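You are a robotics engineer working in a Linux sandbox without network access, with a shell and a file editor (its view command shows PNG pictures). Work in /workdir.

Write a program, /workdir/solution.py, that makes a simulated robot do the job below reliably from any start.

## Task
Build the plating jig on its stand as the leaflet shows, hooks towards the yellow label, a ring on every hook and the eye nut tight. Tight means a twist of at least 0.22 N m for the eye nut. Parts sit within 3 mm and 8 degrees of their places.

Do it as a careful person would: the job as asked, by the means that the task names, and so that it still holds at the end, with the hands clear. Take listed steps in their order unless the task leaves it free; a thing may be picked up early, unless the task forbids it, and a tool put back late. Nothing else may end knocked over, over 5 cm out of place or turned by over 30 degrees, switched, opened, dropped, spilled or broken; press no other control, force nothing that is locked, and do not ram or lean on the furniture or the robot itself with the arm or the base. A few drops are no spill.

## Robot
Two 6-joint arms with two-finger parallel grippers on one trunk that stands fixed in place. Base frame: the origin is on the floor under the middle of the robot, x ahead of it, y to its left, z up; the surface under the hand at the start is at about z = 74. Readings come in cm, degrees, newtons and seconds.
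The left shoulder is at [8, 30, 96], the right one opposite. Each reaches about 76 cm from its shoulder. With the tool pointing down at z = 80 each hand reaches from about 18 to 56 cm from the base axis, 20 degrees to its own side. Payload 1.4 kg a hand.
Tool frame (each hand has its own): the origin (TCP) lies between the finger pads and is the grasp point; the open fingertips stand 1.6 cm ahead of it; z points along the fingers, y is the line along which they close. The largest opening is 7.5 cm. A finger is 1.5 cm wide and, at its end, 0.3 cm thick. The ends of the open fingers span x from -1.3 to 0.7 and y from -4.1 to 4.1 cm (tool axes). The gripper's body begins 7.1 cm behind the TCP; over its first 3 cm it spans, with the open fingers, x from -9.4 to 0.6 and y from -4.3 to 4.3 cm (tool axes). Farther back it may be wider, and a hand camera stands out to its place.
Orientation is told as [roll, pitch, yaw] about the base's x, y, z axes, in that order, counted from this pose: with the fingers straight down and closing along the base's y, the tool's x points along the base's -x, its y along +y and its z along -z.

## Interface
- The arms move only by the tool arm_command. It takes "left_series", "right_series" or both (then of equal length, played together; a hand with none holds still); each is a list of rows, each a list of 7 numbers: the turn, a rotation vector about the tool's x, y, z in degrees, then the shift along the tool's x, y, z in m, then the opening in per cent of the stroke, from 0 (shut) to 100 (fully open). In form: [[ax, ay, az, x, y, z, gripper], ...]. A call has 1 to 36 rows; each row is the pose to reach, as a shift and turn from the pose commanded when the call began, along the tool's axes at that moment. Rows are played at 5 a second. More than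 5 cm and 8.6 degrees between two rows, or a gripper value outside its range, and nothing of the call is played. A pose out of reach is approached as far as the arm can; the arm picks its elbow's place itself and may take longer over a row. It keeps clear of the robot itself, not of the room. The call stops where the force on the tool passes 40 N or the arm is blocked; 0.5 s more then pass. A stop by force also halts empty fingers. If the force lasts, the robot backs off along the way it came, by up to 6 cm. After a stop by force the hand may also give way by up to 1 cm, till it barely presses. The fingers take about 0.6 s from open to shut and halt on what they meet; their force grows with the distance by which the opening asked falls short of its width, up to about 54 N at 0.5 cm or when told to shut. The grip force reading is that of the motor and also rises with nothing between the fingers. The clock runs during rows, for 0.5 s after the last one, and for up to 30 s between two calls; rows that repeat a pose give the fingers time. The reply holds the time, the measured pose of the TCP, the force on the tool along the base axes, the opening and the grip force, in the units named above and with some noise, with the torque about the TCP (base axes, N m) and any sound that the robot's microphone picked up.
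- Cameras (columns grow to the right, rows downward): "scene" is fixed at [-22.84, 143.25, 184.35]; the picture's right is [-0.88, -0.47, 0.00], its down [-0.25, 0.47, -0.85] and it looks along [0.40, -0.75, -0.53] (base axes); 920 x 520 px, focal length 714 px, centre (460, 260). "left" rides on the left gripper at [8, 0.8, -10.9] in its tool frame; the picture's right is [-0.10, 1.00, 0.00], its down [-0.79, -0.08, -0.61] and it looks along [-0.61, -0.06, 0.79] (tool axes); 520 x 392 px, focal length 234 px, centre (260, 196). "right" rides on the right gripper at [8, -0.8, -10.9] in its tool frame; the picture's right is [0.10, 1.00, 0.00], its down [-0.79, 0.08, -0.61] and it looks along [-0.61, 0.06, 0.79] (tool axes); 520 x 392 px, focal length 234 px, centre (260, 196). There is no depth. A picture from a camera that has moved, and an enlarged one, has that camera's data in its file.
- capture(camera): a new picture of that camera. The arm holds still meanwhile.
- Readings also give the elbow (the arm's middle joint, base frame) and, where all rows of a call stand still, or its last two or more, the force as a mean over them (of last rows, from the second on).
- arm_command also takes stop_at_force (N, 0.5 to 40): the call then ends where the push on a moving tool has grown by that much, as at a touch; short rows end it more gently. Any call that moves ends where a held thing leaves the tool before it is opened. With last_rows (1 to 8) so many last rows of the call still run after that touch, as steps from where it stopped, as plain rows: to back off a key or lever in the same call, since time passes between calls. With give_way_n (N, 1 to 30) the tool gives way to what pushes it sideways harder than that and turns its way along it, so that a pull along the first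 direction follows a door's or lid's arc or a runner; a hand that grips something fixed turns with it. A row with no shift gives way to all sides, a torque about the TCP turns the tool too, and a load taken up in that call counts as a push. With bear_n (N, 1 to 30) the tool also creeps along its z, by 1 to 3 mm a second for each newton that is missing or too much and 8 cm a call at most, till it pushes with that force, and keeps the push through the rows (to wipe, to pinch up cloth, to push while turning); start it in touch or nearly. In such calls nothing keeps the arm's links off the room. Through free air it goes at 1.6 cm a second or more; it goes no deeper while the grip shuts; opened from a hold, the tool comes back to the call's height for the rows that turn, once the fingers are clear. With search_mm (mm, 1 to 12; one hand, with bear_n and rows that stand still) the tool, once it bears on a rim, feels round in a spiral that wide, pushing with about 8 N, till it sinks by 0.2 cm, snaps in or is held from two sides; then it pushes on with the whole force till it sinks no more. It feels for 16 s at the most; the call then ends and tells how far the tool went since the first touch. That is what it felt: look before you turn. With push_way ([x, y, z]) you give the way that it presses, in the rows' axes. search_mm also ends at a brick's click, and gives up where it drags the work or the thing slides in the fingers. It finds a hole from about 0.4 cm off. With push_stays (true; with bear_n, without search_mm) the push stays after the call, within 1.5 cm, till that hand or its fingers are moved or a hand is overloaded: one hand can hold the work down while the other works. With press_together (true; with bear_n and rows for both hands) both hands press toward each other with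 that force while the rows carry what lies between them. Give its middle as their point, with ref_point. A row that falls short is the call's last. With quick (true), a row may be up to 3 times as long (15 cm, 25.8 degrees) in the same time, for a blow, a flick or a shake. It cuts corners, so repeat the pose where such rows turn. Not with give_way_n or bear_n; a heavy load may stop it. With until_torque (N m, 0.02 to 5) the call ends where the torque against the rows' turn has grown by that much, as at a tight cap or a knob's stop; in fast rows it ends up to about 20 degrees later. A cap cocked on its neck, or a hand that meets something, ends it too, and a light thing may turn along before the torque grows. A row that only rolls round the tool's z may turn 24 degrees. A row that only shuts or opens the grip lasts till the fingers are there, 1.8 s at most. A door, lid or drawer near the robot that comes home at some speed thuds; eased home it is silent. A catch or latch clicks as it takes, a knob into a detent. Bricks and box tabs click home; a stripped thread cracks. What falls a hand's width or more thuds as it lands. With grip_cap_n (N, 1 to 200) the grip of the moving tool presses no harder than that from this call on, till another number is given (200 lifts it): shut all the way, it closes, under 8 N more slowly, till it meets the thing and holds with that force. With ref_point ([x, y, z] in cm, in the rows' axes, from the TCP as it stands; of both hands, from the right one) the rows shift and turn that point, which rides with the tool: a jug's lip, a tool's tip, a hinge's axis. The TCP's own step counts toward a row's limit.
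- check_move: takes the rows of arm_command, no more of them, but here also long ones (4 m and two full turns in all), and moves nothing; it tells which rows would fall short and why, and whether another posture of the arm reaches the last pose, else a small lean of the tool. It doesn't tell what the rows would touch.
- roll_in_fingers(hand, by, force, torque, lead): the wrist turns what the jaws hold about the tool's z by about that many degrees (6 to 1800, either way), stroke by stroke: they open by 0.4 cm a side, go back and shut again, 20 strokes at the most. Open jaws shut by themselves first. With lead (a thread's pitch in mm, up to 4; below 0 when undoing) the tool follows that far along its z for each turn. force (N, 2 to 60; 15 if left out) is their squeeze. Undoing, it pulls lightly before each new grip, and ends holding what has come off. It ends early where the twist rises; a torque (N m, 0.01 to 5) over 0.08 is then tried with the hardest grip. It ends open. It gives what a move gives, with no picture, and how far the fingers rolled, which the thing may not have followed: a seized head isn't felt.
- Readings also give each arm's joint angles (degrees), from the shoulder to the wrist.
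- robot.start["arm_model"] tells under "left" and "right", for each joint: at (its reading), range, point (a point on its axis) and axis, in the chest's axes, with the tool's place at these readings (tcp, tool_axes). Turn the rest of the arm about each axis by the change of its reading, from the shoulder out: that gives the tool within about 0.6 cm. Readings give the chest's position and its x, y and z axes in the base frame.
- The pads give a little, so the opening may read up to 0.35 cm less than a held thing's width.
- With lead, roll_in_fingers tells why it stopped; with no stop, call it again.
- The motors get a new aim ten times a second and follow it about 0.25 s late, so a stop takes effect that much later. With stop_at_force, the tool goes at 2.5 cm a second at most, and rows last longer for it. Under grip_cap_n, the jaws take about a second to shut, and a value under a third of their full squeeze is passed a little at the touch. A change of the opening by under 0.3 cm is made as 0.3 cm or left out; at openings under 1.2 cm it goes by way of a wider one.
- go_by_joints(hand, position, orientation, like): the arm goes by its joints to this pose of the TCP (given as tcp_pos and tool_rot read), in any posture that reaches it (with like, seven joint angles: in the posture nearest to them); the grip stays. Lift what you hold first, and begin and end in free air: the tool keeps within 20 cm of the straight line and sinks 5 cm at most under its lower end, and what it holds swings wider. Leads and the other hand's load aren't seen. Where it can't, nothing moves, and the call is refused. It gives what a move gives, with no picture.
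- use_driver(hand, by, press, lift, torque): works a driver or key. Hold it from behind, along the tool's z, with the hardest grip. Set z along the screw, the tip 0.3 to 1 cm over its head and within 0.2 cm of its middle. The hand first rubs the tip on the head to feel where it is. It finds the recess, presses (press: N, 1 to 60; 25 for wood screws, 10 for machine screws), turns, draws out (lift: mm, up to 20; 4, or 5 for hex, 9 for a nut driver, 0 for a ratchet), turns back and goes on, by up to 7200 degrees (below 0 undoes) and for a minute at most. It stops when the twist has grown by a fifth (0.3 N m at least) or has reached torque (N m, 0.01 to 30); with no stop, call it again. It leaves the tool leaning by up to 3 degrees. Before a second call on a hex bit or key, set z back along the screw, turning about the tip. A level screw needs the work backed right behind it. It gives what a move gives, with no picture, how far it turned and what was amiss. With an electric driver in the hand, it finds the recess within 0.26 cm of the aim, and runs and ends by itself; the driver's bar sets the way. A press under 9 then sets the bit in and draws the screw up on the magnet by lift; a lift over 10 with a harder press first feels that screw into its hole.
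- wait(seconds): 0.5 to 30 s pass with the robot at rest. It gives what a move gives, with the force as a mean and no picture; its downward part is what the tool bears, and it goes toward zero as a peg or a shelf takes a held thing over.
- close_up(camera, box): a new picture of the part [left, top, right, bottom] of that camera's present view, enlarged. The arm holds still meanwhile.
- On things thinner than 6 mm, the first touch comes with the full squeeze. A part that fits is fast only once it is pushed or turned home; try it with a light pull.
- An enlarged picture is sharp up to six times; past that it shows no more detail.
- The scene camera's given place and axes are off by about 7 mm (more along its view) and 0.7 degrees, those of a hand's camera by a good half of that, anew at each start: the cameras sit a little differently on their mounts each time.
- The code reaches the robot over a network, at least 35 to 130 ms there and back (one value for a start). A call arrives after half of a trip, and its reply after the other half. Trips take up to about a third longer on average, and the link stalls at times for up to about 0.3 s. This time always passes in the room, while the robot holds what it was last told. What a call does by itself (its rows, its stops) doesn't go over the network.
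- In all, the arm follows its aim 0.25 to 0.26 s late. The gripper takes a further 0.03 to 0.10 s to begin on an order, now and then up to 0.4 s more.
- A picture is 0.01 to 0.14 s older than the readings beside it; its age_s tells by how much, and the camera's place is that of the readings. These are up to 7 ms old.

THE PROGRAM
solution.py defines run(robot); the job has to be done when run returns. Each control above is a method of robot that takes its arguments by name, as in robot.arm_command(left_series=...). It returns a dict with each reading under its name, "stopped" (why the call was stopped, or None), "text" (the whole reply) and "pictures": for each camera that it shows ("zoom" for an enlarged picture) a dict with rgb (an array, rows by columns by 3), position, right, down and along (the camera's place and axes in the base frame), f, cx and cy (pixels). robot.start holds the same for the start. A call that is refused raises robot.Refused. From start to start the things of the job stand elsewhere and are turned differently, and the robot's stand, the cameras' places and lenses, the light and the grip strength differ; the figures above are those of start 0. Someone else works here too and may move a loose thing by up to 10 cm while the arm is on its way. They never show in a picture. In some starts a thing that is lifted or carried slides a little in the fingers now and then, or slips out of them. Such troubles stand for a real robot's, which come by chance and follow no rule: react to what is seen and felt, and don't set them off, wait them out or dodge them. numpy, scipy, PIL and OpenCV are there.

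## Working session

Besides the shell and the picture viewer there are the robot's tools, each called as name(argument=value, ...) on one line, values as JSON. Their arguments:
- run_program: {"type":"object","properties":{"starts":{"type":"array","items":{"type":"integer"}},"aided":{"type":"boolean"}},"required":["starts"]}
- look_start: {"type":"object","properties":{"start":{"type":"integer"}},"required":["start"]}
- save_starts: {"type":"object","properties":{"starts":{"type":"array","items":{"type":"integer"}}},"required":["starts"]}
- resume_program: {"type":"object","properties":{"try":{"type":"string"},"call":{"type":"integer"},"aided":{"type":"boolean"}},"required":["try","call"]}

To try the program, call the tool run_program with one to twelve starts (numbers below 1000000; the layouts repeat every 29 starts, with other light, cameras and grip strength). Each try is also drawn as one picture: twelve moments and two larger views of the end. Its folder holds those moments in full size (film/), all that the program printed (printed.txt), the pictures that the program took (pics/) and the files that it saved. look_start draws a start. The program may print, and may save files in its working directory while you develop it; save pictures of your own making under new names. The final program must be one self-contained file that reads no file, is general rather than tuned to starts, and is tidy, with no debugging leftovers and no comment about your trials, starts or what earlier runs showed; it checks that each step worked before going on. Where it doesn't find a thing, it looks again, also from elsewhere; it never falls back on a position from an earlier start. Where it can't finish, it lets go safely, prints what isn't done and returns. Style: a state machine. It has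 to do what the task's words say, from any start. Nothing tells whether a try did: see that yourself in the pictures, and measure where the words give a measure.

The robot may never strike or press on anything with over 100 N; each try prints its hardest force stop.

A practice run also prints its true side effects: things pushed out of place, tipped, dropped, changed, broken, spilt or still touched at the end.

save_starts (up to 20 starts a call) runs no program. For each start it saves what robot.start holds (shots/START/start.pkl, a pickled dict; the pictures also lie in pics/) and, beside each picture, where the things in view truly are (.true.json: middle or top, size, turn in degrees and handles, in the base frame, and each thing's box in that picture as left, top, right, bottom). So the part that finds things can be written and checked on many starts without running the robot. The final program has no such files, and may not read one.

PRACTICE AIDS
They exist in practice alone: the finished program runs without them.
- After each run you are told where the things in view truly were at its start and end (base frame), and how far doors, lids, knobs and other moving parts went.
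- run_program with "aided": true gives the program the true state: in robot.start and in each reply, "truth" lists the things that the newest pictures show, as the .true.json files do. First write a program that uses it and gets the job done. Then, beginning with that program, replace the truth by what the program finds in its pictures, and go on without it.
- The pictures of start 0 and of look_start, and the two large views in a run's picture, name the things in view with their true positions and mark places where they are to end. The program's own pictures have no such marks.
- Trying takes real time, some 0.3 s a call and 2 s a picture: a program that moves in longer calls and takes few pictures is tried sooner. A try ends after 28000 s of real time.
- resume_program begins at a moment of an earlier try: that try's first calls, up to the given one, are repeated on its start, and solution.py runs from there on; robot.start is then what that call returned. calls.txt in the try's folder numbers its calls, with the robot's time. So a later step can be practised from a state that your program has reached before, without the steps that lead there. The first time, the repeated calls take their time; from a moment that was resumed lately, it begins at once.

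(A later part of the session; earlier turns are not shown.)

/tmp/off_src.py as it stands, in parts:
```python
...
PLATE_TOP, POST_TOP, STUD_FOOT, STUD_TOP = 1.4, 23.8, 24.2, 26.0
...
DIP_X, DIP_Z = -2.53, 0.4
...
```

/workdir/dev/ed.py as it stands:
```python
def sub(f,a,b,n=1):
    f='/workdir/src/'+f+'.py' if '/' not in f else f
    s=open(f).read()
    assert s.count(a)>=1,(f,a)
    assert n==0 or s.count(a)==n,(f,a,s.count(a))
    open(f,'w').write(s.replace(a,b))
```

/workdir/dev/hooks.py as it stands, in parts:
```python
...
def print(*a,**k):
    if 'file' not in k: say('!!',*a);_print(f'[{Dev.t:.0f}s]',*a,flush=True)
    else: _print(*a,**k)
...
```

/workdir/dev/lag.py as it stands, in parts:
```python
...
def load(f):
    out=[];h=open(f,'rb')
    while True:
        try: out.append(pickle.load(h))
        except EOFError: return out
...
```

```bash
cd /workdir; cat dev/hooks.py dev/x5.py; cat dev/mock.py; cat dev/ed.py
```

```text
# ================= practice hooks =================
import pickle, time, os, sys, traceback, types
np.set_printoptions(precision=2, suppress=True, linewidth=200)
class OutOfTime(BaseException): pass
import signal
def _alarm(*a): raise OutOfTime()
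try: signal.signal(signal.SIGVTALRM,_alarm);signal.setitimer(signal.ITIMER_VIRTUAL,900)
except Exception: pass
class Dev: limit=1500; n=0; calls=0; t=0; pend=None; verbose=True; log=None; stop=None
def six(T): return step_of(T)*[1,1,1,57.296,57.296,57.296]
def say(*a):
    if Dev.log is None: Dev.log=open('log.txt','w')
    print(f'[{Dev.t:.0f}s c{Dev.calls}]',*a,flush=True,file=Dev.log)
_print=print
def print(*a,**k):
    if 'file' not in k: say('!!',*a);_print(f'[{Dev.t:.0f}s]',*a,flush=True)
    else: _print(*a,**k)
class Spy:
    def __init__(s,robot): s.r=robot;s.start=robot.start;s.Refused=robot.Refused
    def __getstate__(s): return {}
    def __getattr__(s,name):
        if name.startswith('__') or name=='r': raise AttributeError(name)
        f=getattr(s.r,name)
        def call(**kw):
            if Dev.t>Dev.limit or Dev.calls>Dev.limit*1.2 or time.process_time()>900: raise OutOfTime()
            r=f(**kw);Dev.calls+=1;Dev.t=r.get('time',Dev.t)
            if r.get('stopped'): say('STOPPED',r['stopped'])
            for line in r.get('text','').split('\n'):
                if any(w in line.lower() for w in('sound','heard','microphone','out of reach')): say('  >>',line)
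            return r
        return call
def flush_picture():
    if Dev.pend is None: return
    view,name,marks=Dev.pend;Dev.pend=None
    im=np.ascontiguousarray(view.rgb[:,:,::-1].astype(np.uint8))
    for px,col in marks:
        for p in px: cv2.rectangle(im,(int(p[0]),int(p[1])),(int(p[0]),int(p[1])+1),col,-1)
    cv2.imwrite(name,np.ascontiguousarray(im[::-1,::-1]),[1,88])
_picture=Hand.picture
def picture(self,box=None):
    flush_picture();v=_picture(self,box);Dev.n+=1;v.n=Dev.n;v.side=self.side;v.call=Dev.calls;Dev.pend=(v,f'o{Dev.n:03d}.jpg',[]);return v
Hand.picture=picture
_fit=Bench.fit
def fit(self,view,thing,*a,**k):
    if self.surveyed and getattr(Dev,'keep',0):
        view.refresh();T=thing.world()
        pickle.dump(dict(call=view.call,n=view.n,kind=thing.kind,camera=view.camera,cast=view.cast,T=T,prior=self.belief.relative(thing,view.frame,T[:3,3])[1],slack=thing.slack,
            things=[(t.kind,t.world()) for t in self.things if t is not thing and not t.lost],hands=[(h.width,h.frames(h.joints)) for h in self.hands],held=any(h.load is thing for h in self.hands)),open('fits.pkl','ab'))
    r=_fit(self,view,thing,*a,**k);f=thing.last_fit
    if r is not None:
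        if Dev.pend and Dev.pend[0] is view:
            view.refresh();Dev.pend[2].append((view.project(outline(view,thing.shape,thing.world(),self.hiders(thing),7)[0]),(255,0,255) if r else (0,0,255)))
    if Dev.verbose and (self.surveyed or (thing.kind not in RING_KINDS and r is not None)): say(f'  p{view.n} {view.side[0]} f{view.focal:.0f} {thing.kind} {"ok" if r else "NO"} q{f.quality:.2f} n{f.count} s{f.surprise:.0f}',f.step*[1,1,1,57.3,57.3,57.3])
    return r
Bench.fit=fit
_steer=Hand.steer
def steer(self,goals,free=True,**o):
    before=self.joints.copy();r=_steer(self,goals,free,**o);T=self.frames(goals[-1])[-1]
    pickle.dump(dict(side=self.side,call=Dev.calls,state=getattr(Dev,'state',''),ran=r,free=free,goals=np.array(goals),before=before,aim=self.aim.copy(),reading=self.reading.copy(),joints=self.joints.copy(),heading=self.heading.copy(),lag=self.lag.copy(),
        load=self.load and (self.load.kind,self.load.T),ft=self.reply[self.side+'_ft_force']+self.reply[self.side+'_wrist_torque']),open('moves.pkl','ab'))
    say(f'  mv {self.side[0]} {len(goals)} at',self.pose()[:3,3],'miss',self.miss(T),f'{apart(self.pose(),T)[1]:.1f} F',self.reply[self.side+'_ft_force'],'w',self.width);return r
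Hand.steer=steer
_grip=Hand.grip
def grip(self,*a,**k):
    r=_grip(self,*a,**k);say('  grip',a,r,self.reply[self.side+'_grasp_force']);return r
Hand.grip=grip
def report(bench):
    for t in bench.things:
        if t.kind not in RING_KINDS: say(t.kind,six(t.world()),'LOST'*t.lost)
    for h in bench.hands: say(h.side,h.linkage.offsets,six(h.base.T),'lag',h.lag.T.ravel(),'cast',h.cast)
def checkpoint(b,name):
    m=types.ModuleType(__name__);m.__dict__.update(globals());old=sys.modules.get(__name__);sys.modules[__name__]=m
    t=b.bench.templates;b.bench.templates={};rs=[h.reply for h in b.bench.hands]
    for h in b.bench.hands: h.reply={k:v for k,v in h.reply.items() if k!='pictures'}
    pickle.dump((b,Dev.calls,Dev.n),open(name,'wb'));b.bench.templates=t
    if old is not None: sys.modules[__name__]=old
class Unp(pickle.Unpickler):
    def find_class(s,mod,name): return globals()[name] if name in globals() and not mod.startswith(('numpy','scipy','builtins','collections')) else super().find_class(mod,name)
def restore(name,robot):
    b,Dev.calls,Dev.n=Unp(open(name,'rb')).load()
    for h in b.bench.hands: h.robot=robot
    for t in b.bench.things: t.shape=SHAPES[t.kind]
    return b
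def traced(name):
    f=getattr(Builder,name)
    def g(self):
        say(f'== {name}',f'cpu {time.process_time():.0f}');Dev.state=name
        if name in('choose','let_nut_go'):
            checkpoint(self,f'ck{Dev.calls:04d}.pkl')
            if not getattr(Dev,'rep',0): Dev.rep=1;report(self.bench)
            if getattr(Dev,'only',None): self.berths=[b for k,b in enumerate(self.berths) if k in Dev.only];Dev.only=None
            if Dev.stop and Dev.stop(self): return self.finish
        r=f(self)
        if name=='choose' and r is not None and r.__name__=='reach':
            p=self.plan;say('  plan',p.hand.side,p.thing.kind,p.thing.world()[:3,3],'z',(p.thing.world()@p.grasp)[:3,2],'cost %.2f'%p.hold.cost,'w',p.hold.width,'to',(p.berth.base()@p.berth.rest)[:3,3])
        return r
    g.__name__=name;setattr(Builder,name,g)
for _n in 'survey search choose reach grasp pull bring thread hang set_down put_aside release check let_nut_go wind tighten inspect recover finish'.split():
    if hasattr(Builder,_n): traced(_n)
def go(robot,ck=None,state='survey'):
    try:
        robot=Spy(robot);b=Builder(robot) if ck is None else restore(ck,robot)
        b.run(getattr(b,state))
        report(b.bench)
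    except OutOfTime: _print('OUT OF TIME')
    finally: flush_picture()
def run(robot):
    import re
    s=int(re.search(r'start(\d+)',os.getcwd()).group(1));Dev.keep=1
    if s in (5,13): Dev.only=(6,7);Dev.limit=500
    else: Dev.only=(0,1,2,3,4,5);Dev.limit=800
    go(robot)
# offline dry run: ideal arms, no pictures.  usage: python dev/mock.py layouts...
import sys,glob,pickle,time,os
src=''.join(open(f).read() for f in sorted(glob.glob('/workdir/src/*.py')))
open('/tmp/mock_src%d.py'%os.getpid(),'w').write(src)
exec(compile(src,'/tmp/mock_src%d.py'%os.getpid(),'exec'))
np.set_printoptions(precision=1,suppress=True,linewidth=200)
LAY=pickle.load(open('/workdir/dev/lay.pkl','rb'));START=pickle.load(open('/workdir/shots/0/start.pkl','rb'))
V=int(os.environ.get('V',0))
class R:
    start=START
    class Refused(Exception):pass
six=lambda T:0
class M: t=0;pics=0;b=None;state='';worst={}
def play(self,aims,**o):
    aims=np.array(aims);M.t+=len(aims)/5+0.7
    b=M.b.bench;p=M.b.plan
    out=[p.thing] if p is not None and M.state not in('reach','bring') else []
    c=b.clearance(self,aims,left_out=out,opening=self.width if self.opening==0 else self.opening).min()
    if c<M.worst.get(M.state,(0.1,))[0]: M.worst[M.state]=(round(c,2),p and p.thing.kind)
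    self.aim=self.joints=self.reading=aims[-1].copy();self.linkage.read(self.joints)
    self.width=self.opening if self.opening>0 else p.hold.width
    self.reply={'stopped':None,'text':'',self.side+'_wrist_torque':[0,0,2]}
    return not(o.get('until_torque') and M.b.strokes>13)
SOFTNESS[:]=0;Hand.play=play;Hand.learn_lag=lambda *a:None
def look(self,hand,things,*a,**k): M.pics+=1;return [True]*len(things)
Bench.look=look;Bench.fit_fingers=lambda *a:None
def stand_of(l): r=min(LAY[l]['large ring']);return np.array([r[0]+13.1,r[1]+22.2])
def build(l,seed):
    rng=np.random.default_rng(seed)
    b=M.b=Builder(R());be=b.bench;s=stand_of(l)
    for h in be.hands:
        h.lag[:]=0;h.aim=h.joints=h.reading=PARKED.copy();h.linkage.read(h.joints)
    def add(kind,x,y,yaw):
        t=Thing(be.belief,kind,None,shift(x,y,TABLE)@turn('z',yaw)@resting(kind)[0],ON_TABLE);be.things.append(t);return t
    add('stand',*s,0);rack=add('rack',*(s+[-6.8,-30]),0)
    be.things+=[Thing(be.belief,k,rack,T,IN_SLOT) for k,T in RING_SLOTS]
    add('leaflet',*(s+([13.5,-rng.uniform(15,28)] if seed%2 else [12,-17])),0 if seed%2 else -20)
    for x,y,a in LAY[l]['hook bar']:
        T=shift(x,y)@turn('z',a+90)@shift(1.15);add('bar',T[0,3],T[1,3],a+90)
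    for x,y,a in LAY[l]['spacer tube']: add('tube',x,y,a)
    spots=[np.array(t[:2])-stand_of(k) for k in range(28) for t in LAY[k]['spacer tube']]+[(-24,-32),(-23,-43),(-20,-20)]*6
    for kind in ['tube']*(3-len(LAY[l]['spacer tube']))+['bar']*(3-len(LAY[l]['hook bar']))+['washer','nut']:
        for _ in range(999):
            p=s+spots[rng.integers(len(spots))] if kind!='bar' else s+[rng.uniform(-25,10),rng.uniform(25,40)]
            pts=np.array([[*p,TABLE+0.7]]) if kind!='bar' else np.array([[p[0],p[1]+d,TABLE+.7] for d in(-12,-6,0,6,12)])
            if p[0]>23 and min(sh.distance(carry(inverse(T),pts)).min() for sh,T in be.solids())>4:break
        add(kind,*p,rng.uniform(0,360)*(kind!='bar'))
    b.begin();return b
def traced(name):
    f=getattr(Builder,name)
    def g(self):
        M.state=name;t=time.process_time();r=f(self);M.cpu[name]=M.cpu.get(name,0)+time.process_time()-t
        if name=='choose' and r.__name__=='reach':
            p=self.plan;tag=p.hand.side[0].upper()+p.thing.kind[:2]+('' if p.berth.anchor else '~' if p.hold.lifts else '>');M.seq.append(tag)
            if V: print(tag,p.thing.world()[:3,3],(p.thing.world()@p.grasp)[:3,2],p.hold.cost,(p.berth.base()@p.berth.rest)[:3,3],'t',round(M.t))
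            if len(M.seq)>45: return self.finish
        return r
    g.__name__=name;setattr(Builder,name,g)
for n in 'choose reach grasp pull bring thread hang set_down put_aside release check let_nut_go wind tighten inspect recover finish'.split():
    if hasattr(Builder,n): traced(n)
if __name__=='__main__':
  for a in sys.argv[1:]:
    l,_,seed=a.partition(':');l=int(l);M.t=M.pics=0;M.worst={};M.cpu={};M.seq=[]
    b=build(l,int(seed or l));print('---',l,stand_of(l));b.run(b.choose)
    print(' '.join(M.seq),'| t',round(M.t),'pics',M.pics,M.worst,{k:round(v) for k,v in M.cpu.items() if v>3},flush=True)
def sub(f,a,b,n=1):
    f='/workdir/src/'+f+'.py' if '/' not in f else f
    s=open(f).read()
    assert s.count(a)>=1,(f,a)
    assert n==0 or s.count(a)==n,(f,a,s.count(a))
    open(f,'w').write(s.replace(a,b))
```

```bash
cd /workdir; ls runs | tail -8; ls runs/019* | head -30; ls dev; ls /tmp/g*.py; cat dev/off.py
```

```text
018_start15
018_start20
018_start23
019_start0
019_start13
019_start20
019_start23
019_start5
runs/019_start0:
calls.txt
ck0030.pkl
ck0058.pkl
ck0085.pkl
ck0103.pkl
ck0123.pkl
ck0141.pkl
ck0159.pkl
ck0183.pkl
ck0197.pkl
ck0222.pkl
ck0244.pkl
ck0265.pkl
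ck0267.pkl
ck0288.pkl
ck0303.pkl
ck0328.pkl
ck0338.pkl
ck0359.pkl
ck0384.pkl
ck0403.pkl
ck0413.pkl
ck0421.pkl
ck0429.pkl
film
film.png
fits.pkl
log.txt
moves.pkl
ba.py
base.py
cal1.pkl
e1.py
e2.py
e3.py
ed.py
hooks.py
kin.py
lag.py
lay.pkl
mock.py
off.py
shapes0.py
t1.py
vis.py
x1.py
x2.py
x3.py
x4.py
x5.py
x6.py
/tmp/g.py
/tmp/g1.py
/tmp/g10.py
/tmp/g2.py
/tmp/g3.py
/tmp/g4.py
/tmp/g5.py
/tmp/g6.py
/tmp/g7.py
/tmp/g8.py
/tmp/g9.py
import sys,glob,pickle,json,os,time
src=''.join(open(f).read() for f in sorted(glob.glob('/workdir/src/*.py')))
open('/tmp/off_src.py','w').write(src);exec(compile(src,'/tmp/off_src.py','exec'))
sys.path.insert(0,'/workdir');from mont import mont
np.set_printoptions(precision=2,suppress=True,linewidth=200)
def records(run,name='fits.pkl'):
    f=open(f'/workdir/runs/{run}/{name}','rb');out=[]
    while 1:
        try: out.append(pickle.load(f))
        except EOFError: return out
class Fr:
    def __init__(s,T): s.T=T
    def world(s): return s.T
def view_of(run,r):
    f=sorted(glob.glob(f'/workdir/runs/{run}/pics/*.png'),key=lambda f:int(os.path.basename(f).split('_')[0]))[r['n']+2];j=json.load(open(f[:-3]+'json'))
    return View(dict(rgb=cv2.imread(f)[:,:,::-1],f=j['f'],cx=j['cx'],cy=j['cy']),Fr(r['camera']),r['cast'])
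def others_of(r):
    o=[(SHAPES[k],T) for k,T in r['things']]
    for w,fr in r['hands']: o+=[(hand_shape(round(w,1)),fr[-1])]+[(s,fr[k]) for k,s in LINK_SHAPES.items()]
    return o
def draw(v,shape,T,others,col=(255,0,255),im=None,gap=6):
    im=np.ascontiguousarray(v.rgb[:,:,::-1].astype(np.uint8)) if im is None else im
    for p in v.project(outline(v,shape,T,others,gap)[0]): cv2.rectangle(im,(int(p[0]-.5),int(p[1]-.5)),(int(p[0]+.5),int(p[1]+.5)),col,-1)
    return im
def crop(v,im,shape,T,size=260):
    p=v.project(carry(T,shape.corners));c=(p.max(0)+p.min(0))/2;h=min(np.ptp(p,axis=0).max()/2+15,200)
    M=np.array([[-size/2/h,0,size/2+c[0]*size/2/h],[0,-size/2/h,size/2+c[1]*size/2/h]]);return cv2.warpAffine(im,M,(size,size),flags=cv2.INTER_LINEAR)
```

View /workdir/start0/pics/000_scene.png

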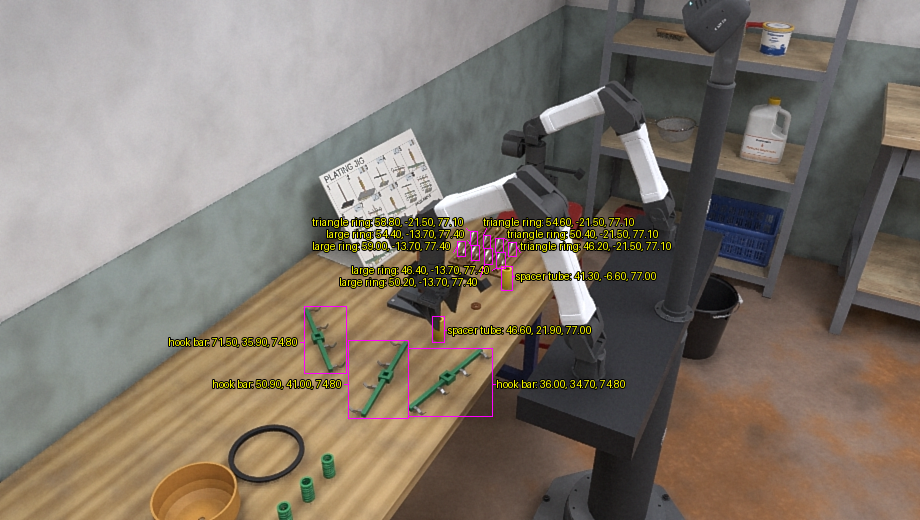

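View /workdir/runs/019_start0/film.png

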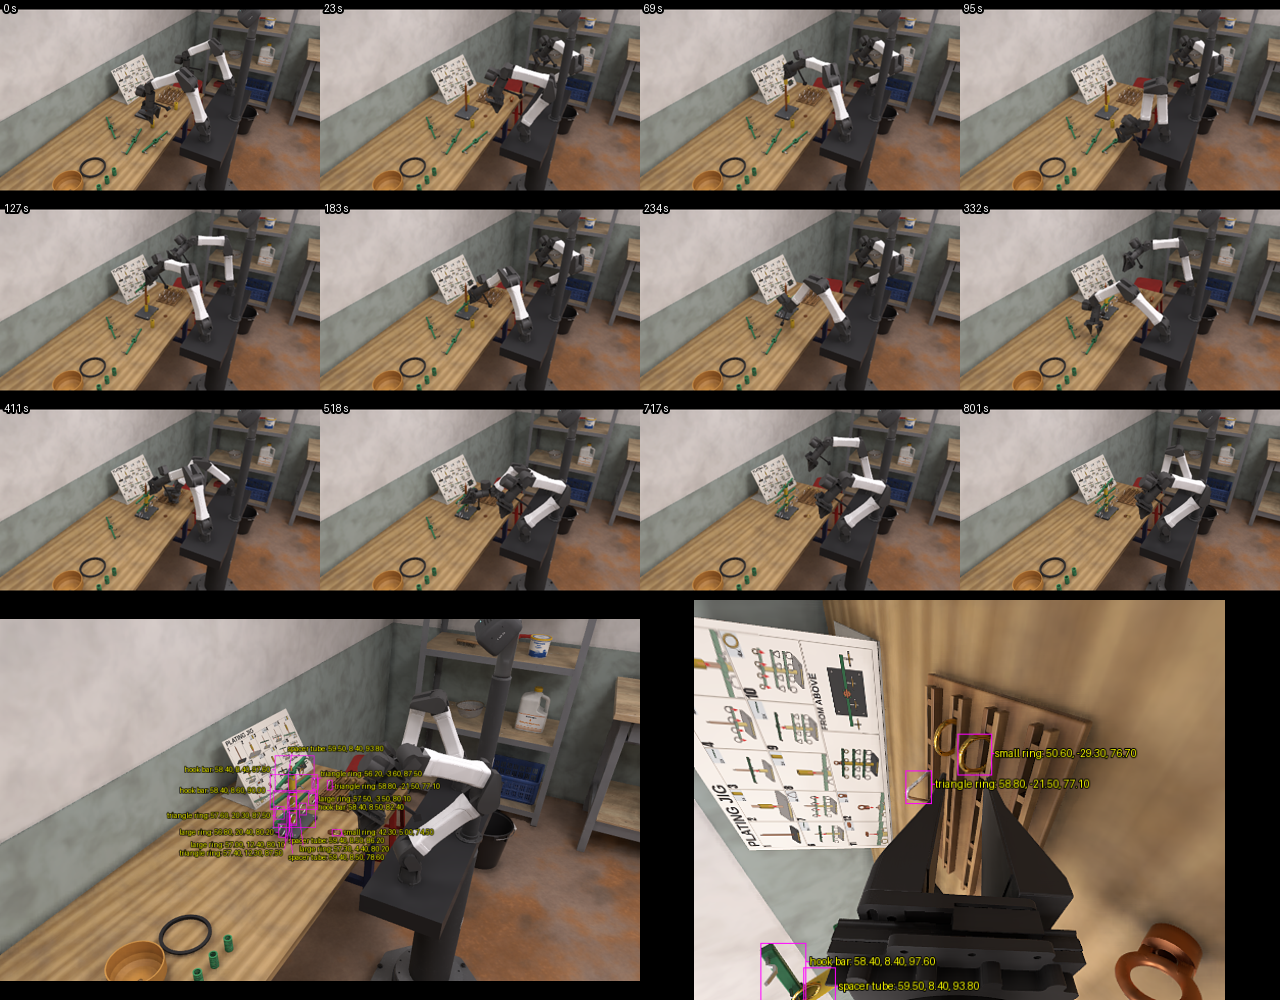

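```bash
cd /workdir; grep -n "==\|!!\|plan" runs/019_start0/log.txt | awk '{$1=$1};1' | cut -c1-150 | sed -n 1,140p | grep -v "== grasp\|== bring\|== release\|== check" | head -90
```

```text
1:[0s c0] == survey cpu 1
35:[33s c30] == choose cpu 4
49:[33s c30] plan left tube [42.33 -6.37 77.01] z [-0.05 -0.85 -0.53] cost 0.00 w 2.8 to [60.5 8.64 78.42]
50:[33s c30] == reach cpu 4
63:[55s c40] == thread cpu 5
88:[91s c58] == choose cpu 5
89:[91s c58] plan left bar [38.58 34.53 74. ] z [ 0.75 -0.16 -0.64] cost 0.20 w 2.8 to [60.39 8.08 81.43]
90:[91s c58] == reach cpu 5
103:[113s c68] == thread cpu 7
127:[145s c85] == choose cpu 7
128:[145s c85] plan right large ring [ 55.43 -14.21 77.36] z [ 0.23 0.32 -0.92] cost 0.49 w 0.44 to [57.53 -3.66 79.94]
129:[145s c85] == reach cpu 11
141:[163s c94] == hang cpu 11
157:[176s c103] == choose cpu 12
158:[176s c103] plan left large ring [ 46.98 -14.13 77.35] z [ 0.18 -0.61 -0.77] cost 0.40 w 0.44 to [58.22 20.08 80.02]
159:[176s c103] == reach cpu 14
173:[202s c114] == hang cpu 15
189:[214s c123] == choose cpu 16
190:[214s c123] plan left large ring [ 50.87 -14.24 77.35] z [ 0.29 -0.68 -0.67] cost 0.36 w 0.44 to [58.02 12.07 80. ]
191:[214s c123] == reach cpu 17
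203:[234s c132] == hang cpu 18
219:[249s c141] == choose cpu 19
220:[249s c141] plan right large ring [ 59.54 -14.5 77.35] z [ 0.22 0.67 -0.71] cost 0.36 w 0.44 to [58.05 4.08 80.05]
221:[249s c141] == reach cpu 20
233:[268s c150] == hang cpu 21
249:[280s c159] == choose cpu 22
250:[280s c159] plan left tube [47.82 21.52 77.01] z [ 0.4 -0.75 -0.53] cost 0.00 w 2.8 to [60.53 8. 86.11]
251:[280s c159] == reach cpu 22
263:[297s c168] == thread cpu 23
285:[322s c183] == choose cpu 23
286:[322s c183] plan left bar [51.52 40.55 73.97] z [-0.08 0.49 -0.87] cost 0.00 w 2.8 to [50.09 38.79 74. ]
287:[322s c183] == reach cpu 29
299:[346s c192] == set_down cpu 29
307:[353s c197] == choose cpu 29
308:[353s c197] plan left bar [49.94 38.7 74. ] z [ 0.3 0.71 -0.64] cost 0.20 w 2.8 to [60.62 8.05 89.13]
309:[353s c197] == reach cpu 29
322:[375s c207] == thread cpu 30
344:[401s c222] == choose cpu 31
345:[401s c222] plan right triangle ring [ 50.98 -22.01 76.51] z [ 0.43 -0.55 -0.72] cost 0.58 w 0.4 to [57.8 -3.87 87.54]
346:[401s c222] == reach cpu 32
359:[425s c232] == hang cpu 33
364:[425s c234] !! hang: a pose is out of reach
365:[425s c234] == recover cpu 33
366:[425s c234] !! recover: a pose is out of reach
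367:[425s c234] == recover cpu 33
370:[428s c235] == hang cpu 33
386:[440s c244] == choose cpu 34
387:[440s c244] plan right triangle ring [ 46.66 -21.9 76.54] z [ 0.61 -0.44 -0.65] cost 0.90 w 0.4 to [58.28 12.11 87.43]
388:[440s c244] == reach cpu 34
401:[468s c254] == hang cpu 35
419:[484s c265] == choose cpu 36
420:[484s c265] plan right triangle ring [ 59.29 -22.22 76.54] z [ 0.54 -0.16 -0.83] cost 0.99 w 0.4 to [58.66 20.15 87.61]
421:[484s c265] == reach cpu 37
424:[490s c267] == choose cpu 37
425:[490s c267] plan right triangle ring [ 55.13 -22.1 76.55] z [ 0.5 -0.19 -0.84] cost 0.99 w 0.4 to [58.66 20.16 87.6 ]
426:[490s c267] == reach cpu 37
439:[513s c277] == hang cpu 39
457:[529s c288] == choose cpu 40
458:[529s c288] == choose cpu 47
459:[529s c288] plan right tube [67.23 -6.08 77.01] z [ 0.54 0.58 -0.61] cost 0.00 w 2.8 to [49.73 -0.72 77. ]
460:[529s c288] == reach cpu 48
472:[563s c298] == set_down cpu 52
480:[569s c303] == choose cpu 53
481:[569s c303] plan left tube [49.63 -0.62 77. ] z [ 0.09 -0.84 -0.53] cost 0.00 w 2.8 to [60.7 8.01 93.74]
482:[569s c303] == reach cpu 53
497:[596s c315] == thread cpu 53
517:[617s c328] == choose cpu 54
518:[617s c328] plan left bar [74.13 36.03 73.99] z [ 0.5 0.58 -0.64] cost 1.00 w 0.56 to [62.18 34.97 73.99]
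519:[617s c328] == reach cpu 54
527:[627s c334] == pull cpu 55
535:[637s c338] == choose cpu 55
536:[637s c338] plan left bar [62.22 34.77 73.99] z [ 0.48 0.55 -0.68] cost 0.20 w 2.8 to [60.68 8.08 96.73]
537:[637s c338] == reach cpu 55
549:[654s c348] == thread cpu 56
568:[668s c359] == choose cpu 56
569:[668s c359] plan right small ring [ 46.46 -29.62 76.59] z [ 0.1 0.08 -0.99] cost 0.33 w 0.4 to [57.8 -3.83 95.79]
```

```bash
cd /workdir; for s in 5 13; do echo "--- $s"; grep "turned\|tighten\|STOPPED\|!! nut" runs/019_start$s/log.txt | cut -c1-190 | tail -45; done; grep -n ">>" runs/019_start*/log.txt | head; tail -5 runs/019_start13/calls.txt | cut -c1-300; ls runs/019_start13 | grep -v "^o\|^ck"
```

```text
--- 5
[109s c75] !! nut [  -0.      0.03   25.23    0.39    0.33 -100.89] deg 39.86273452451576 miss [ 0.01 -0.1  -0.06]
[114s c77] !!   turned 40.45322201424301 w 0.65 [0.15, -0.05, 0.11] None
[122s c81] !! nut [  -0.02    0.02   25.1     1.02    0.09 -141.04] deg 89.55350567823103 miss [-0.1  -0.04  0.14]
[131s c83] !!   turned 90.77628113916839 w 3.35 [0.14, -0.33, 0.09] None
[137s c86] !! nut [ -0.02   0.    25.04  -0.24  -0.82 129.62] deg 90.3208397881892 miss [ 0.1  -0.15  0.08]
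[146s c88] !!   turned 92.14071409848788 w 0.68 [0.24, -0.25, 0.09] None
[154s c92] !! nut [-0.04 -0.   24.96  0.52 -0.94 39.17] deg 90.07504836685504 miss [-0.02 -0.06 -0.01]
[163s c94] !!   turned 90.93246197441849 w 3.38 [0.04, -0.22, 0.11] None
[169s c97] !! nut [ -0.03  -0.    24.91   0.93  -0.4  -53.78] deg 87.22065819910458 miss [-0.1  -0.16 -0.01]
[178s c99] !!   turned 87.73835146801551 w 0.68 [0.21, -0.23, 0.07] None
[184s c102] !! nut [  -0.04   -0.01   24.87    1.56    0.52 -140.72] deg 90.4675004063973 miss [ 0.29  0.13 -0.05]
[195s c104] !!   turned 91.43816193834294 w 3.35 [-0.02, -0.06, 0.09] None
[201s c107] !! nut [ -0.04  -0.01  24.84  -0.48  -1.47 130.68] deg 91.96802197943262 miss [-0.11 -0.08 -0.08]
[214s c109] !!   turned 92.18762309103238 w 0.68 [0.23, -0.14, 0.08] None
[220s c112] !! nut [-0.05 -0.02 24.78  0.6  -1.38 34.6 ] deg 86.06356415616409 miss [ 0.24  0.08 -0.08]
[230s c114] !!   turned 86.87360070907084 w 3.38 [0.1, -0.18, 0.1] None
[236s c117] !! nut [ -0.04  -0.02  24.75   1.4   -0.52 -50.37] deg 91.16926423270958 miss [-0.17 -0.17 -0.05]
[248s c119] !!   turned 91.6988582049274 w 0.68 [0.04, -0.4, 0.12] None
[254s c122] !! nut [  -0.05   -0.02   24.7     1.99    0.84 -142.29] deg 89.43677531012551 miss [ 0.21  0.13 -0.01]
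[265s c124] !!   turned 90.37227023487594 w 3.38 [-0.01, 0.0, 0.1] None
[271s c127] !! nut [ -0.05  -0.02  24.65  -0.67  -1.9  125.19] deg 86.9872519393551 miss [-0.16 -0.05 -0.02]
[279s c129] STOPPED stopped in row 19 (left hand): the torque grew by the amount asked; the commanded pose is now the measured one
[279s c129] !!   turned 54.54688075176557 w 0.68 [0.06, -0.39, -0.06] stopped in row 19 (left hand): the torque grew by the amount asked; the commanded pose is now the measured one
[279s c129] == tighten cpu 8
[280s c130] !!    tighten 2 0.46524712732785645 [0.2, 0.13, 0.07] 0.68
[282s c131] !!    tighten 4 2.063724332591889 [0.02, -0.16, 0.16] 0.68
[284s c132] !!    tighten 6 4.14559542033777 [0.22, 0.11, 0.1] 0.68
[285s c133] !!    tighten 8 6.1305704272039065 [0.15, 0.2, 0.06] 0.68
[286s c134] !!    tighten 10 8.118763361182786 [0.15, 0.16, 0.07] 0.68
[288s c135] !!    tighten 12 10.097211114575622 [-0.04, -0.26, 0.1] 0.68
[289s c136] !!    tighten 14 11.781362285751875 [0.15, 0.13, 0.1] 0.68
[291s c137] !!    tighten 16 13.968575420503406 [0.15, 0.16, 0.1] 0.68
[292s c138] !!    tighten 18 15.753604571185434 [0.11, 0.07, 0.06] 0.68
[294s c139] !!    tighten 20 18.521658090165865 [0.14, -0.1, 0.09] 0.68
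[295s c140] !!    tighten 22 19.90754931911983 [0.04, -0.05, 0.12] 0.68
[297s c141] !!    tighten 24 22.094014086588366 [0.02, 0.05, 0.11] 0.68
--- 13
[135s c84] !! nut [  -0.     -0.     25.23    0.29    0.17 -120.65] deg 42.96173620948002 miss [-0.07 -0.1  -0.17]
[141s c86] !!   turned 43.50047845144144 w 0.67 [0.04, -0.17, 0.08] None
[148s c90] !! nut [  -0.01    0.01   25.07   -0.28    0.1  -162.94] deg 90.67224238469268 miss [-0.02 -0.04 -0.02]
[155s c92] !!   turned 91.2491861301707 w 3.38 [0.08, -0.19, 0.09] None
[162s c95] !! nut [ -0.01   0.01  25.02   0.21   0.09 104.88] deg 88.49194816729515 miss [-0.02 -0.07  0.09]
[169s c97] !!   turned 89.002616337879 w 0.67 [0.11, -0.02, 0.09] None
[175s c100] !! nut [-0.01  0.01 24.97 -0.01  0.46 17.13] deg 90.7532419410243 miss [ 0.02 -0.2   0.17]
[183s c102] !!   turned 91.65753011365967 w 3.38 [0.14, -0.14, 0.05] None
[189s c105] !! nut [ -0.01   0.01  24.94  -0.32   0.38 -75.16] deg 88.47126147330127 miss [-0.01 -0.21  0.06]
[197s c107] !!   turned 89.4762853559223 w 0.67 [0.13, -0.09, 0.1] None
[203s c110] !! nut [  -0.01    0.01   24.9    -0.99   -0.16 -165.12] deg 88.53768183586163 miss [ 0.06 -0.07  0.14]
[210s c112] !!   turned 89.42198600222792 w 3.38 [0.05, -0.15, 0.09] None
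[216s c115] !! nut [ -0.01   0.01  24.88   0.6    0.56 107.07] deg 90.73073266617146 miss [ 0.02 -0.08  0.09]
[226s c117] !!   turned 91.13728903862176 w 0.67 [0.16, -0.08, 0.1] None
[232s c120] !! nut [-0.01  0.01 24.86 -0.32  1.59 14.78] deg 88.4722214564647 miss [ 0.17 -0.09  0.19]
[241s c122] !!   turned 89.51713965154843 w 3.38 [-0.03, -0.01, 0.11] None
[247s c125] !! nut [ -0.01   0.01  24.82  -1.21   1.11 -75.58] deg 88.08360182811954 miss [ 0.   -0.13  0.01]
[256s c127] !!   turned 88.83815352058974 w 0.67 [0.17, -0.01, 0.11] None
[262s c130] !! nut [  -0.03    0.02   24.83   -2.42    0.04 -164.47] deg 90.37849854868676 miss [ 0.12 -0.06  0.15]
[271s c132] !!   turned 91.79626081829392 w 3.38 [0.02, -0.26, 0.06] None
[279s c136] !! nut [ -0.03  -0.08  24.83   1.34   1.44 101.8 ] deg 87.91168132970408 miss [ 0.05  0.17 -0.11]
[288s c138] !!   turned 88.43940650055652 w 0.67 [-0.05, -0.16, 0.07] None
[296s c142] !! nut [-0.05 -0.08 24.73 -0.29  0.53 13.8 ] deg 90.4571774732609 miss [-0.23 -0.05 -0.18]
[307s c144] !!   turned 90.98641731474561 w 3.38 [0.13, -0.22, 0.09] None
[313s c147] !! nut [ -0.05  -0.12  24.84  -0.62   0.49 -79.34] deg 87.7797321297664 miss [-0.18 -0.08  0.03]
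[322s c149] !!   turned 88.61247684493958 w 0.67 [0.13, -0.17, 0.11] None
[330s c153] !! nut [  -0.07   -0.11   24.74    0.09    0.02 -166.66] deg 90.89228404908442 miss [-0.19  0.02 -0.1 ]
[337s c155] STOPPED stopped in row 22 (left hand): the torque grew by the amount asked; the commanded pose is now the measured one
[337s c155] !!   turned 63.67136655593356 w 3.38 [0.14, -0.04, -0.08] stopped in row 22 (left hand): the torque grew by the amount asked; the commanded pose is now the measured one
[337s c155] == tighten cpu 10
[338s c156] !!    tighten 2 0.6050926658212461 [0.02, -0.06, 0.29] 3.38
[340s c157] !!    tighten 4 2.42782116010158 [0.13, -0.03, 0.31] 3.38
[341s c158] !!    tighten 6 4.332860579915518 [0.12, -0.12, 0.4] 3.38
[342s c159] !!    tighten 8 6.2224715458064495 [0.08, -0.01, 0.42] 3.36
[344s c160] !!    tighten 10 8.095410164261715 [0.06, -0.02, 0.44] 3.36
[345s c161] !!    tighten 12 9.987649373938694 [0.06, 0.0, 0.46] 3.36
[347s c162] !!    tighten 14 11.971910291082395 [0.03, 0.02, 0.45] 3.36
[348s c163] !!    tighten 16 13.867263838030048 [0.03, 0.07, 0.42] 3.36
[349s c164] !!    tighten 18 16.27376771149196 [0.04, 0.11, 0.33] 3.33
[351s c165] !!    tighten 20 18.665239084935454 [0.03, 0.01, 0.31] 3.31
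[352s c166] !!    tighten 22 20.371770172982032 [0.03, 0.01, 0.26] 3.31
[353s c167] !!    tighten 24 22.676075999265638 [0.04, -0.03, 0.25] 3.29
runs/019_start0/log.txt:530:[634s c336]   >> left hand out of reach, approached as far as the arm can: row 1 (row 1: the arm can't take that pose from this posture; short by 0.0 cm and 4.0 degrees)
runs/019_start0/log.txt:563:[666s c357]   >> left hand out of reach, approached as far as the arm can: row 1 (row 1: the arm can't take that pose from this posture; short by 0.0 cm and 5.0 degrees)
runs/019_start0/log.txt:593:[705s c376]   >> heard: thud
runs/019_start13/log.txt:128:[132s c81]   >> left hand out of reach, approached as far as the arm can: row 1 (row 1: the arm can't take that pose from this posture; short by 0.0 cm and 3.0 degrees)
170 358.4 s arm_command
171 358.5 s close_up
172 359.4 s go_by_joints
173 364.0 s arm_command
174 368.2 s arm_command
calls.txt
film
film.png
fits.pkl
log.txt
moves.pkl
pics
printed.txt
solution.py
```

```bash
cd /workdir; export OMP_NUM_THREADS=1; python - <<'E'
import sys
sys.path.insert(0,'/workdir/dev')
from ed import sub
sub('b_shapes','PLATE_TOP, POST_TOP, STUD_FOOT, STUD_TOP = 1.4, 23.8, 24.2, 26.0','PLATE_TOP, POST_TOP, STUD_FOOT, STUD_TOP = 1.6, 24.0, 24.4, 26.2')
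sub('b_shapes','HOOK_PROFILE = ((-0.5, 1.0), (-1.59, 1.0), (-2.18, 0.4), (-2.88, 0.4), (-3.68, 1.28))\nDIP_X, DIP_Z = -2.53, 0.4','HOOK_PROFILE = ((-0.5, 1.04), (-1.59, 1.04), (-2.18, 0.42), (-2.88, 0.42), (-3.68, 1.28))\nDIP_X, DIP_Z = -2.53, 0.42')
import pickle
L=pickle.load(open('dev/lay.pkl','rb'))
for l in range(29):
    r=min(L[l]['large ring']);s=(r[0]+13.1,r[1]+22.2)
    print(l,'(%.1f %.1f)'%s,[tuple(round(v) for v in b) for b in L[l]['hook bar']],[tuple(round(v) for v in b[:2]) for b in L[l]['spacer tube']])
print(L[0].keys())
E
```

```text
0 (59.5 8.5) [(36, 35, -101), (51, 41, 101), (72, 36, -39)] [(47, 22), (66, -5), (41, -7)]
1 (54.5 18.5) [(35, 51, -87), (46, 59, 90), (65, 48, -135)] [(43, 19), (31, -4), (30, 8)]
2 (49.5 18.5) [(67, 43, 78), (40, 49, 95), (49, 42, -86)] [(23, -1), (34, 30), (45, 4)]
3 (54.5 8.5) [(31, 44, 73), (44, 49, -90), (62, 28, -35)] [(39, -3), (38, 13), (33, -17)]
4 (54.5 8.5) [(33, 35, -93), (42, 46, 101), (62, 27, 108)] [(33, 16), (27, -16), (33, 1)]
5 (49.5 23.5) [(30, 58, 86), (43, 56, -94), (71, 49, 67)] [(28, 14), (58, 15), (57, 22)]
6 (54.5 8.5) [(30, 38, 90), (38, 32, -93), (67, 36, 27)] [(48, 27), (36, 1), (44, 7)]
7 (54.5 13.5) [(38, 42, -89), (48, 44, -83), (61, 44, 82)] [(35, 11), (51, 27), (31, 39)]
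8 (54.5 18.5) [(36, 44, 107), (56, 53, 45), (65, 34, -11)] [(55, 8), (40, 2), (35, 18)]
9 (49.5 8.5) [(39, 46, -76), (67, 37, -97), (51, 32, -94)] [(41, 10), (41, 25), (45, -5)]
10 (54.5 13.5) [(35, 42, 56), (50, 48, 94), (61, 48, 97)] [(43, 1), (68, 22), (56, 24)]
11 (49.5 13.5) [(29, 42, 72), (42, 38, -83), (66, 42, 14)] [(73, 22), (39, 14), (26, -5)]
12 (59.5 3.5) [(38, 34, -110), (50, 30, -90), (70, 24, -77)] [(35, 10), (45, -10), (52, -9)]
13 (54.5 3.5) [(38, 36, 90), (49, 35, -91), (73, 22, 166)] [(30, -17), (66, 5)]
14 (44.5 18.5) [(25, 28, -109), (37, 50, -89), (50, 42, 111)] [(36, 32), (44, 5), (55, 18)]
15 (49.5 23.5) [(25, 46, 87), (46, 57, -79), (60, 45, 110)] [(35, 34), (23, 25), (42, 36)]
16 (59.5 3.5) [(41, 34, 104), (52, 29, -90), (71, 21, -19)] [(38, 6), (51, 7), (38, 13)]
17 (49.5 13.5) [(31, 41, -83), (43, 41, 104), (60, 45, 95)] [(62, 25), (32, 8), (34, 18)]
18 (54.5 8.5) [(37, 32, -90), (52, 42, 94), (67, 32, 60)] [(46, -3), (31, 38), (38, 1)]
19 (49.5 18.5) [(31, 47, -92), (48, 44, 78), (72, 33, -78)] [(34, 29), (37, 22), (30, -8)]
20 (59.5 13.5) [(36, 40, -79), (60, 27, 1), (75, 48, -65)] [(41, 4), (47, 44), (46, 2)]
21 (54.5 18.5) [(38, 48, -78), (48, 51, -90), (57, 44, -83)] [(66, 30), (31, 1), (41, 17)]
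22 (49.5 23.5) [(29, 58, 92), (38, 51, 94), (55, 53, 143)] [(26, 15), (33, 34), (27, -9)]
23 (54.5 8.5) [(33, 41, -118), (46, 38, -92), (76, 32, -18)] [(39, -1), (36, 9), (60, 19)]
24 (59.5 8.5) [(44, 38, -86), (52, 35, -89), (78, 39, -97)] [(35, 42), (36, 27), (44, 9)]
25 (54.5 13.5) [(38, 51, 90), (46, 35, -95), (65, 27, -12)] [(54, 39), (30, 45), (54, 0)]
26 (49.5 23.5) [(31, 61, -105), (70, 52, 127), (50, 56, 112)] [(35, 18), (29, 20)]
27 (54.5 18.5) [(34, 41, -106), (45, 43, -88), (62, 57, -134)] [(65, 30), (42, 2), (46, 14)]
28 (49.5 43.5) [(31, 76, -62), (48, 83, -88), (66, 72, 45)] [(40, 34), (29, 15), (59, 45)]
dict_keys(['spacer tube', 'hook bar', 'large ring', 'triangle ring', 'small ring'])
```

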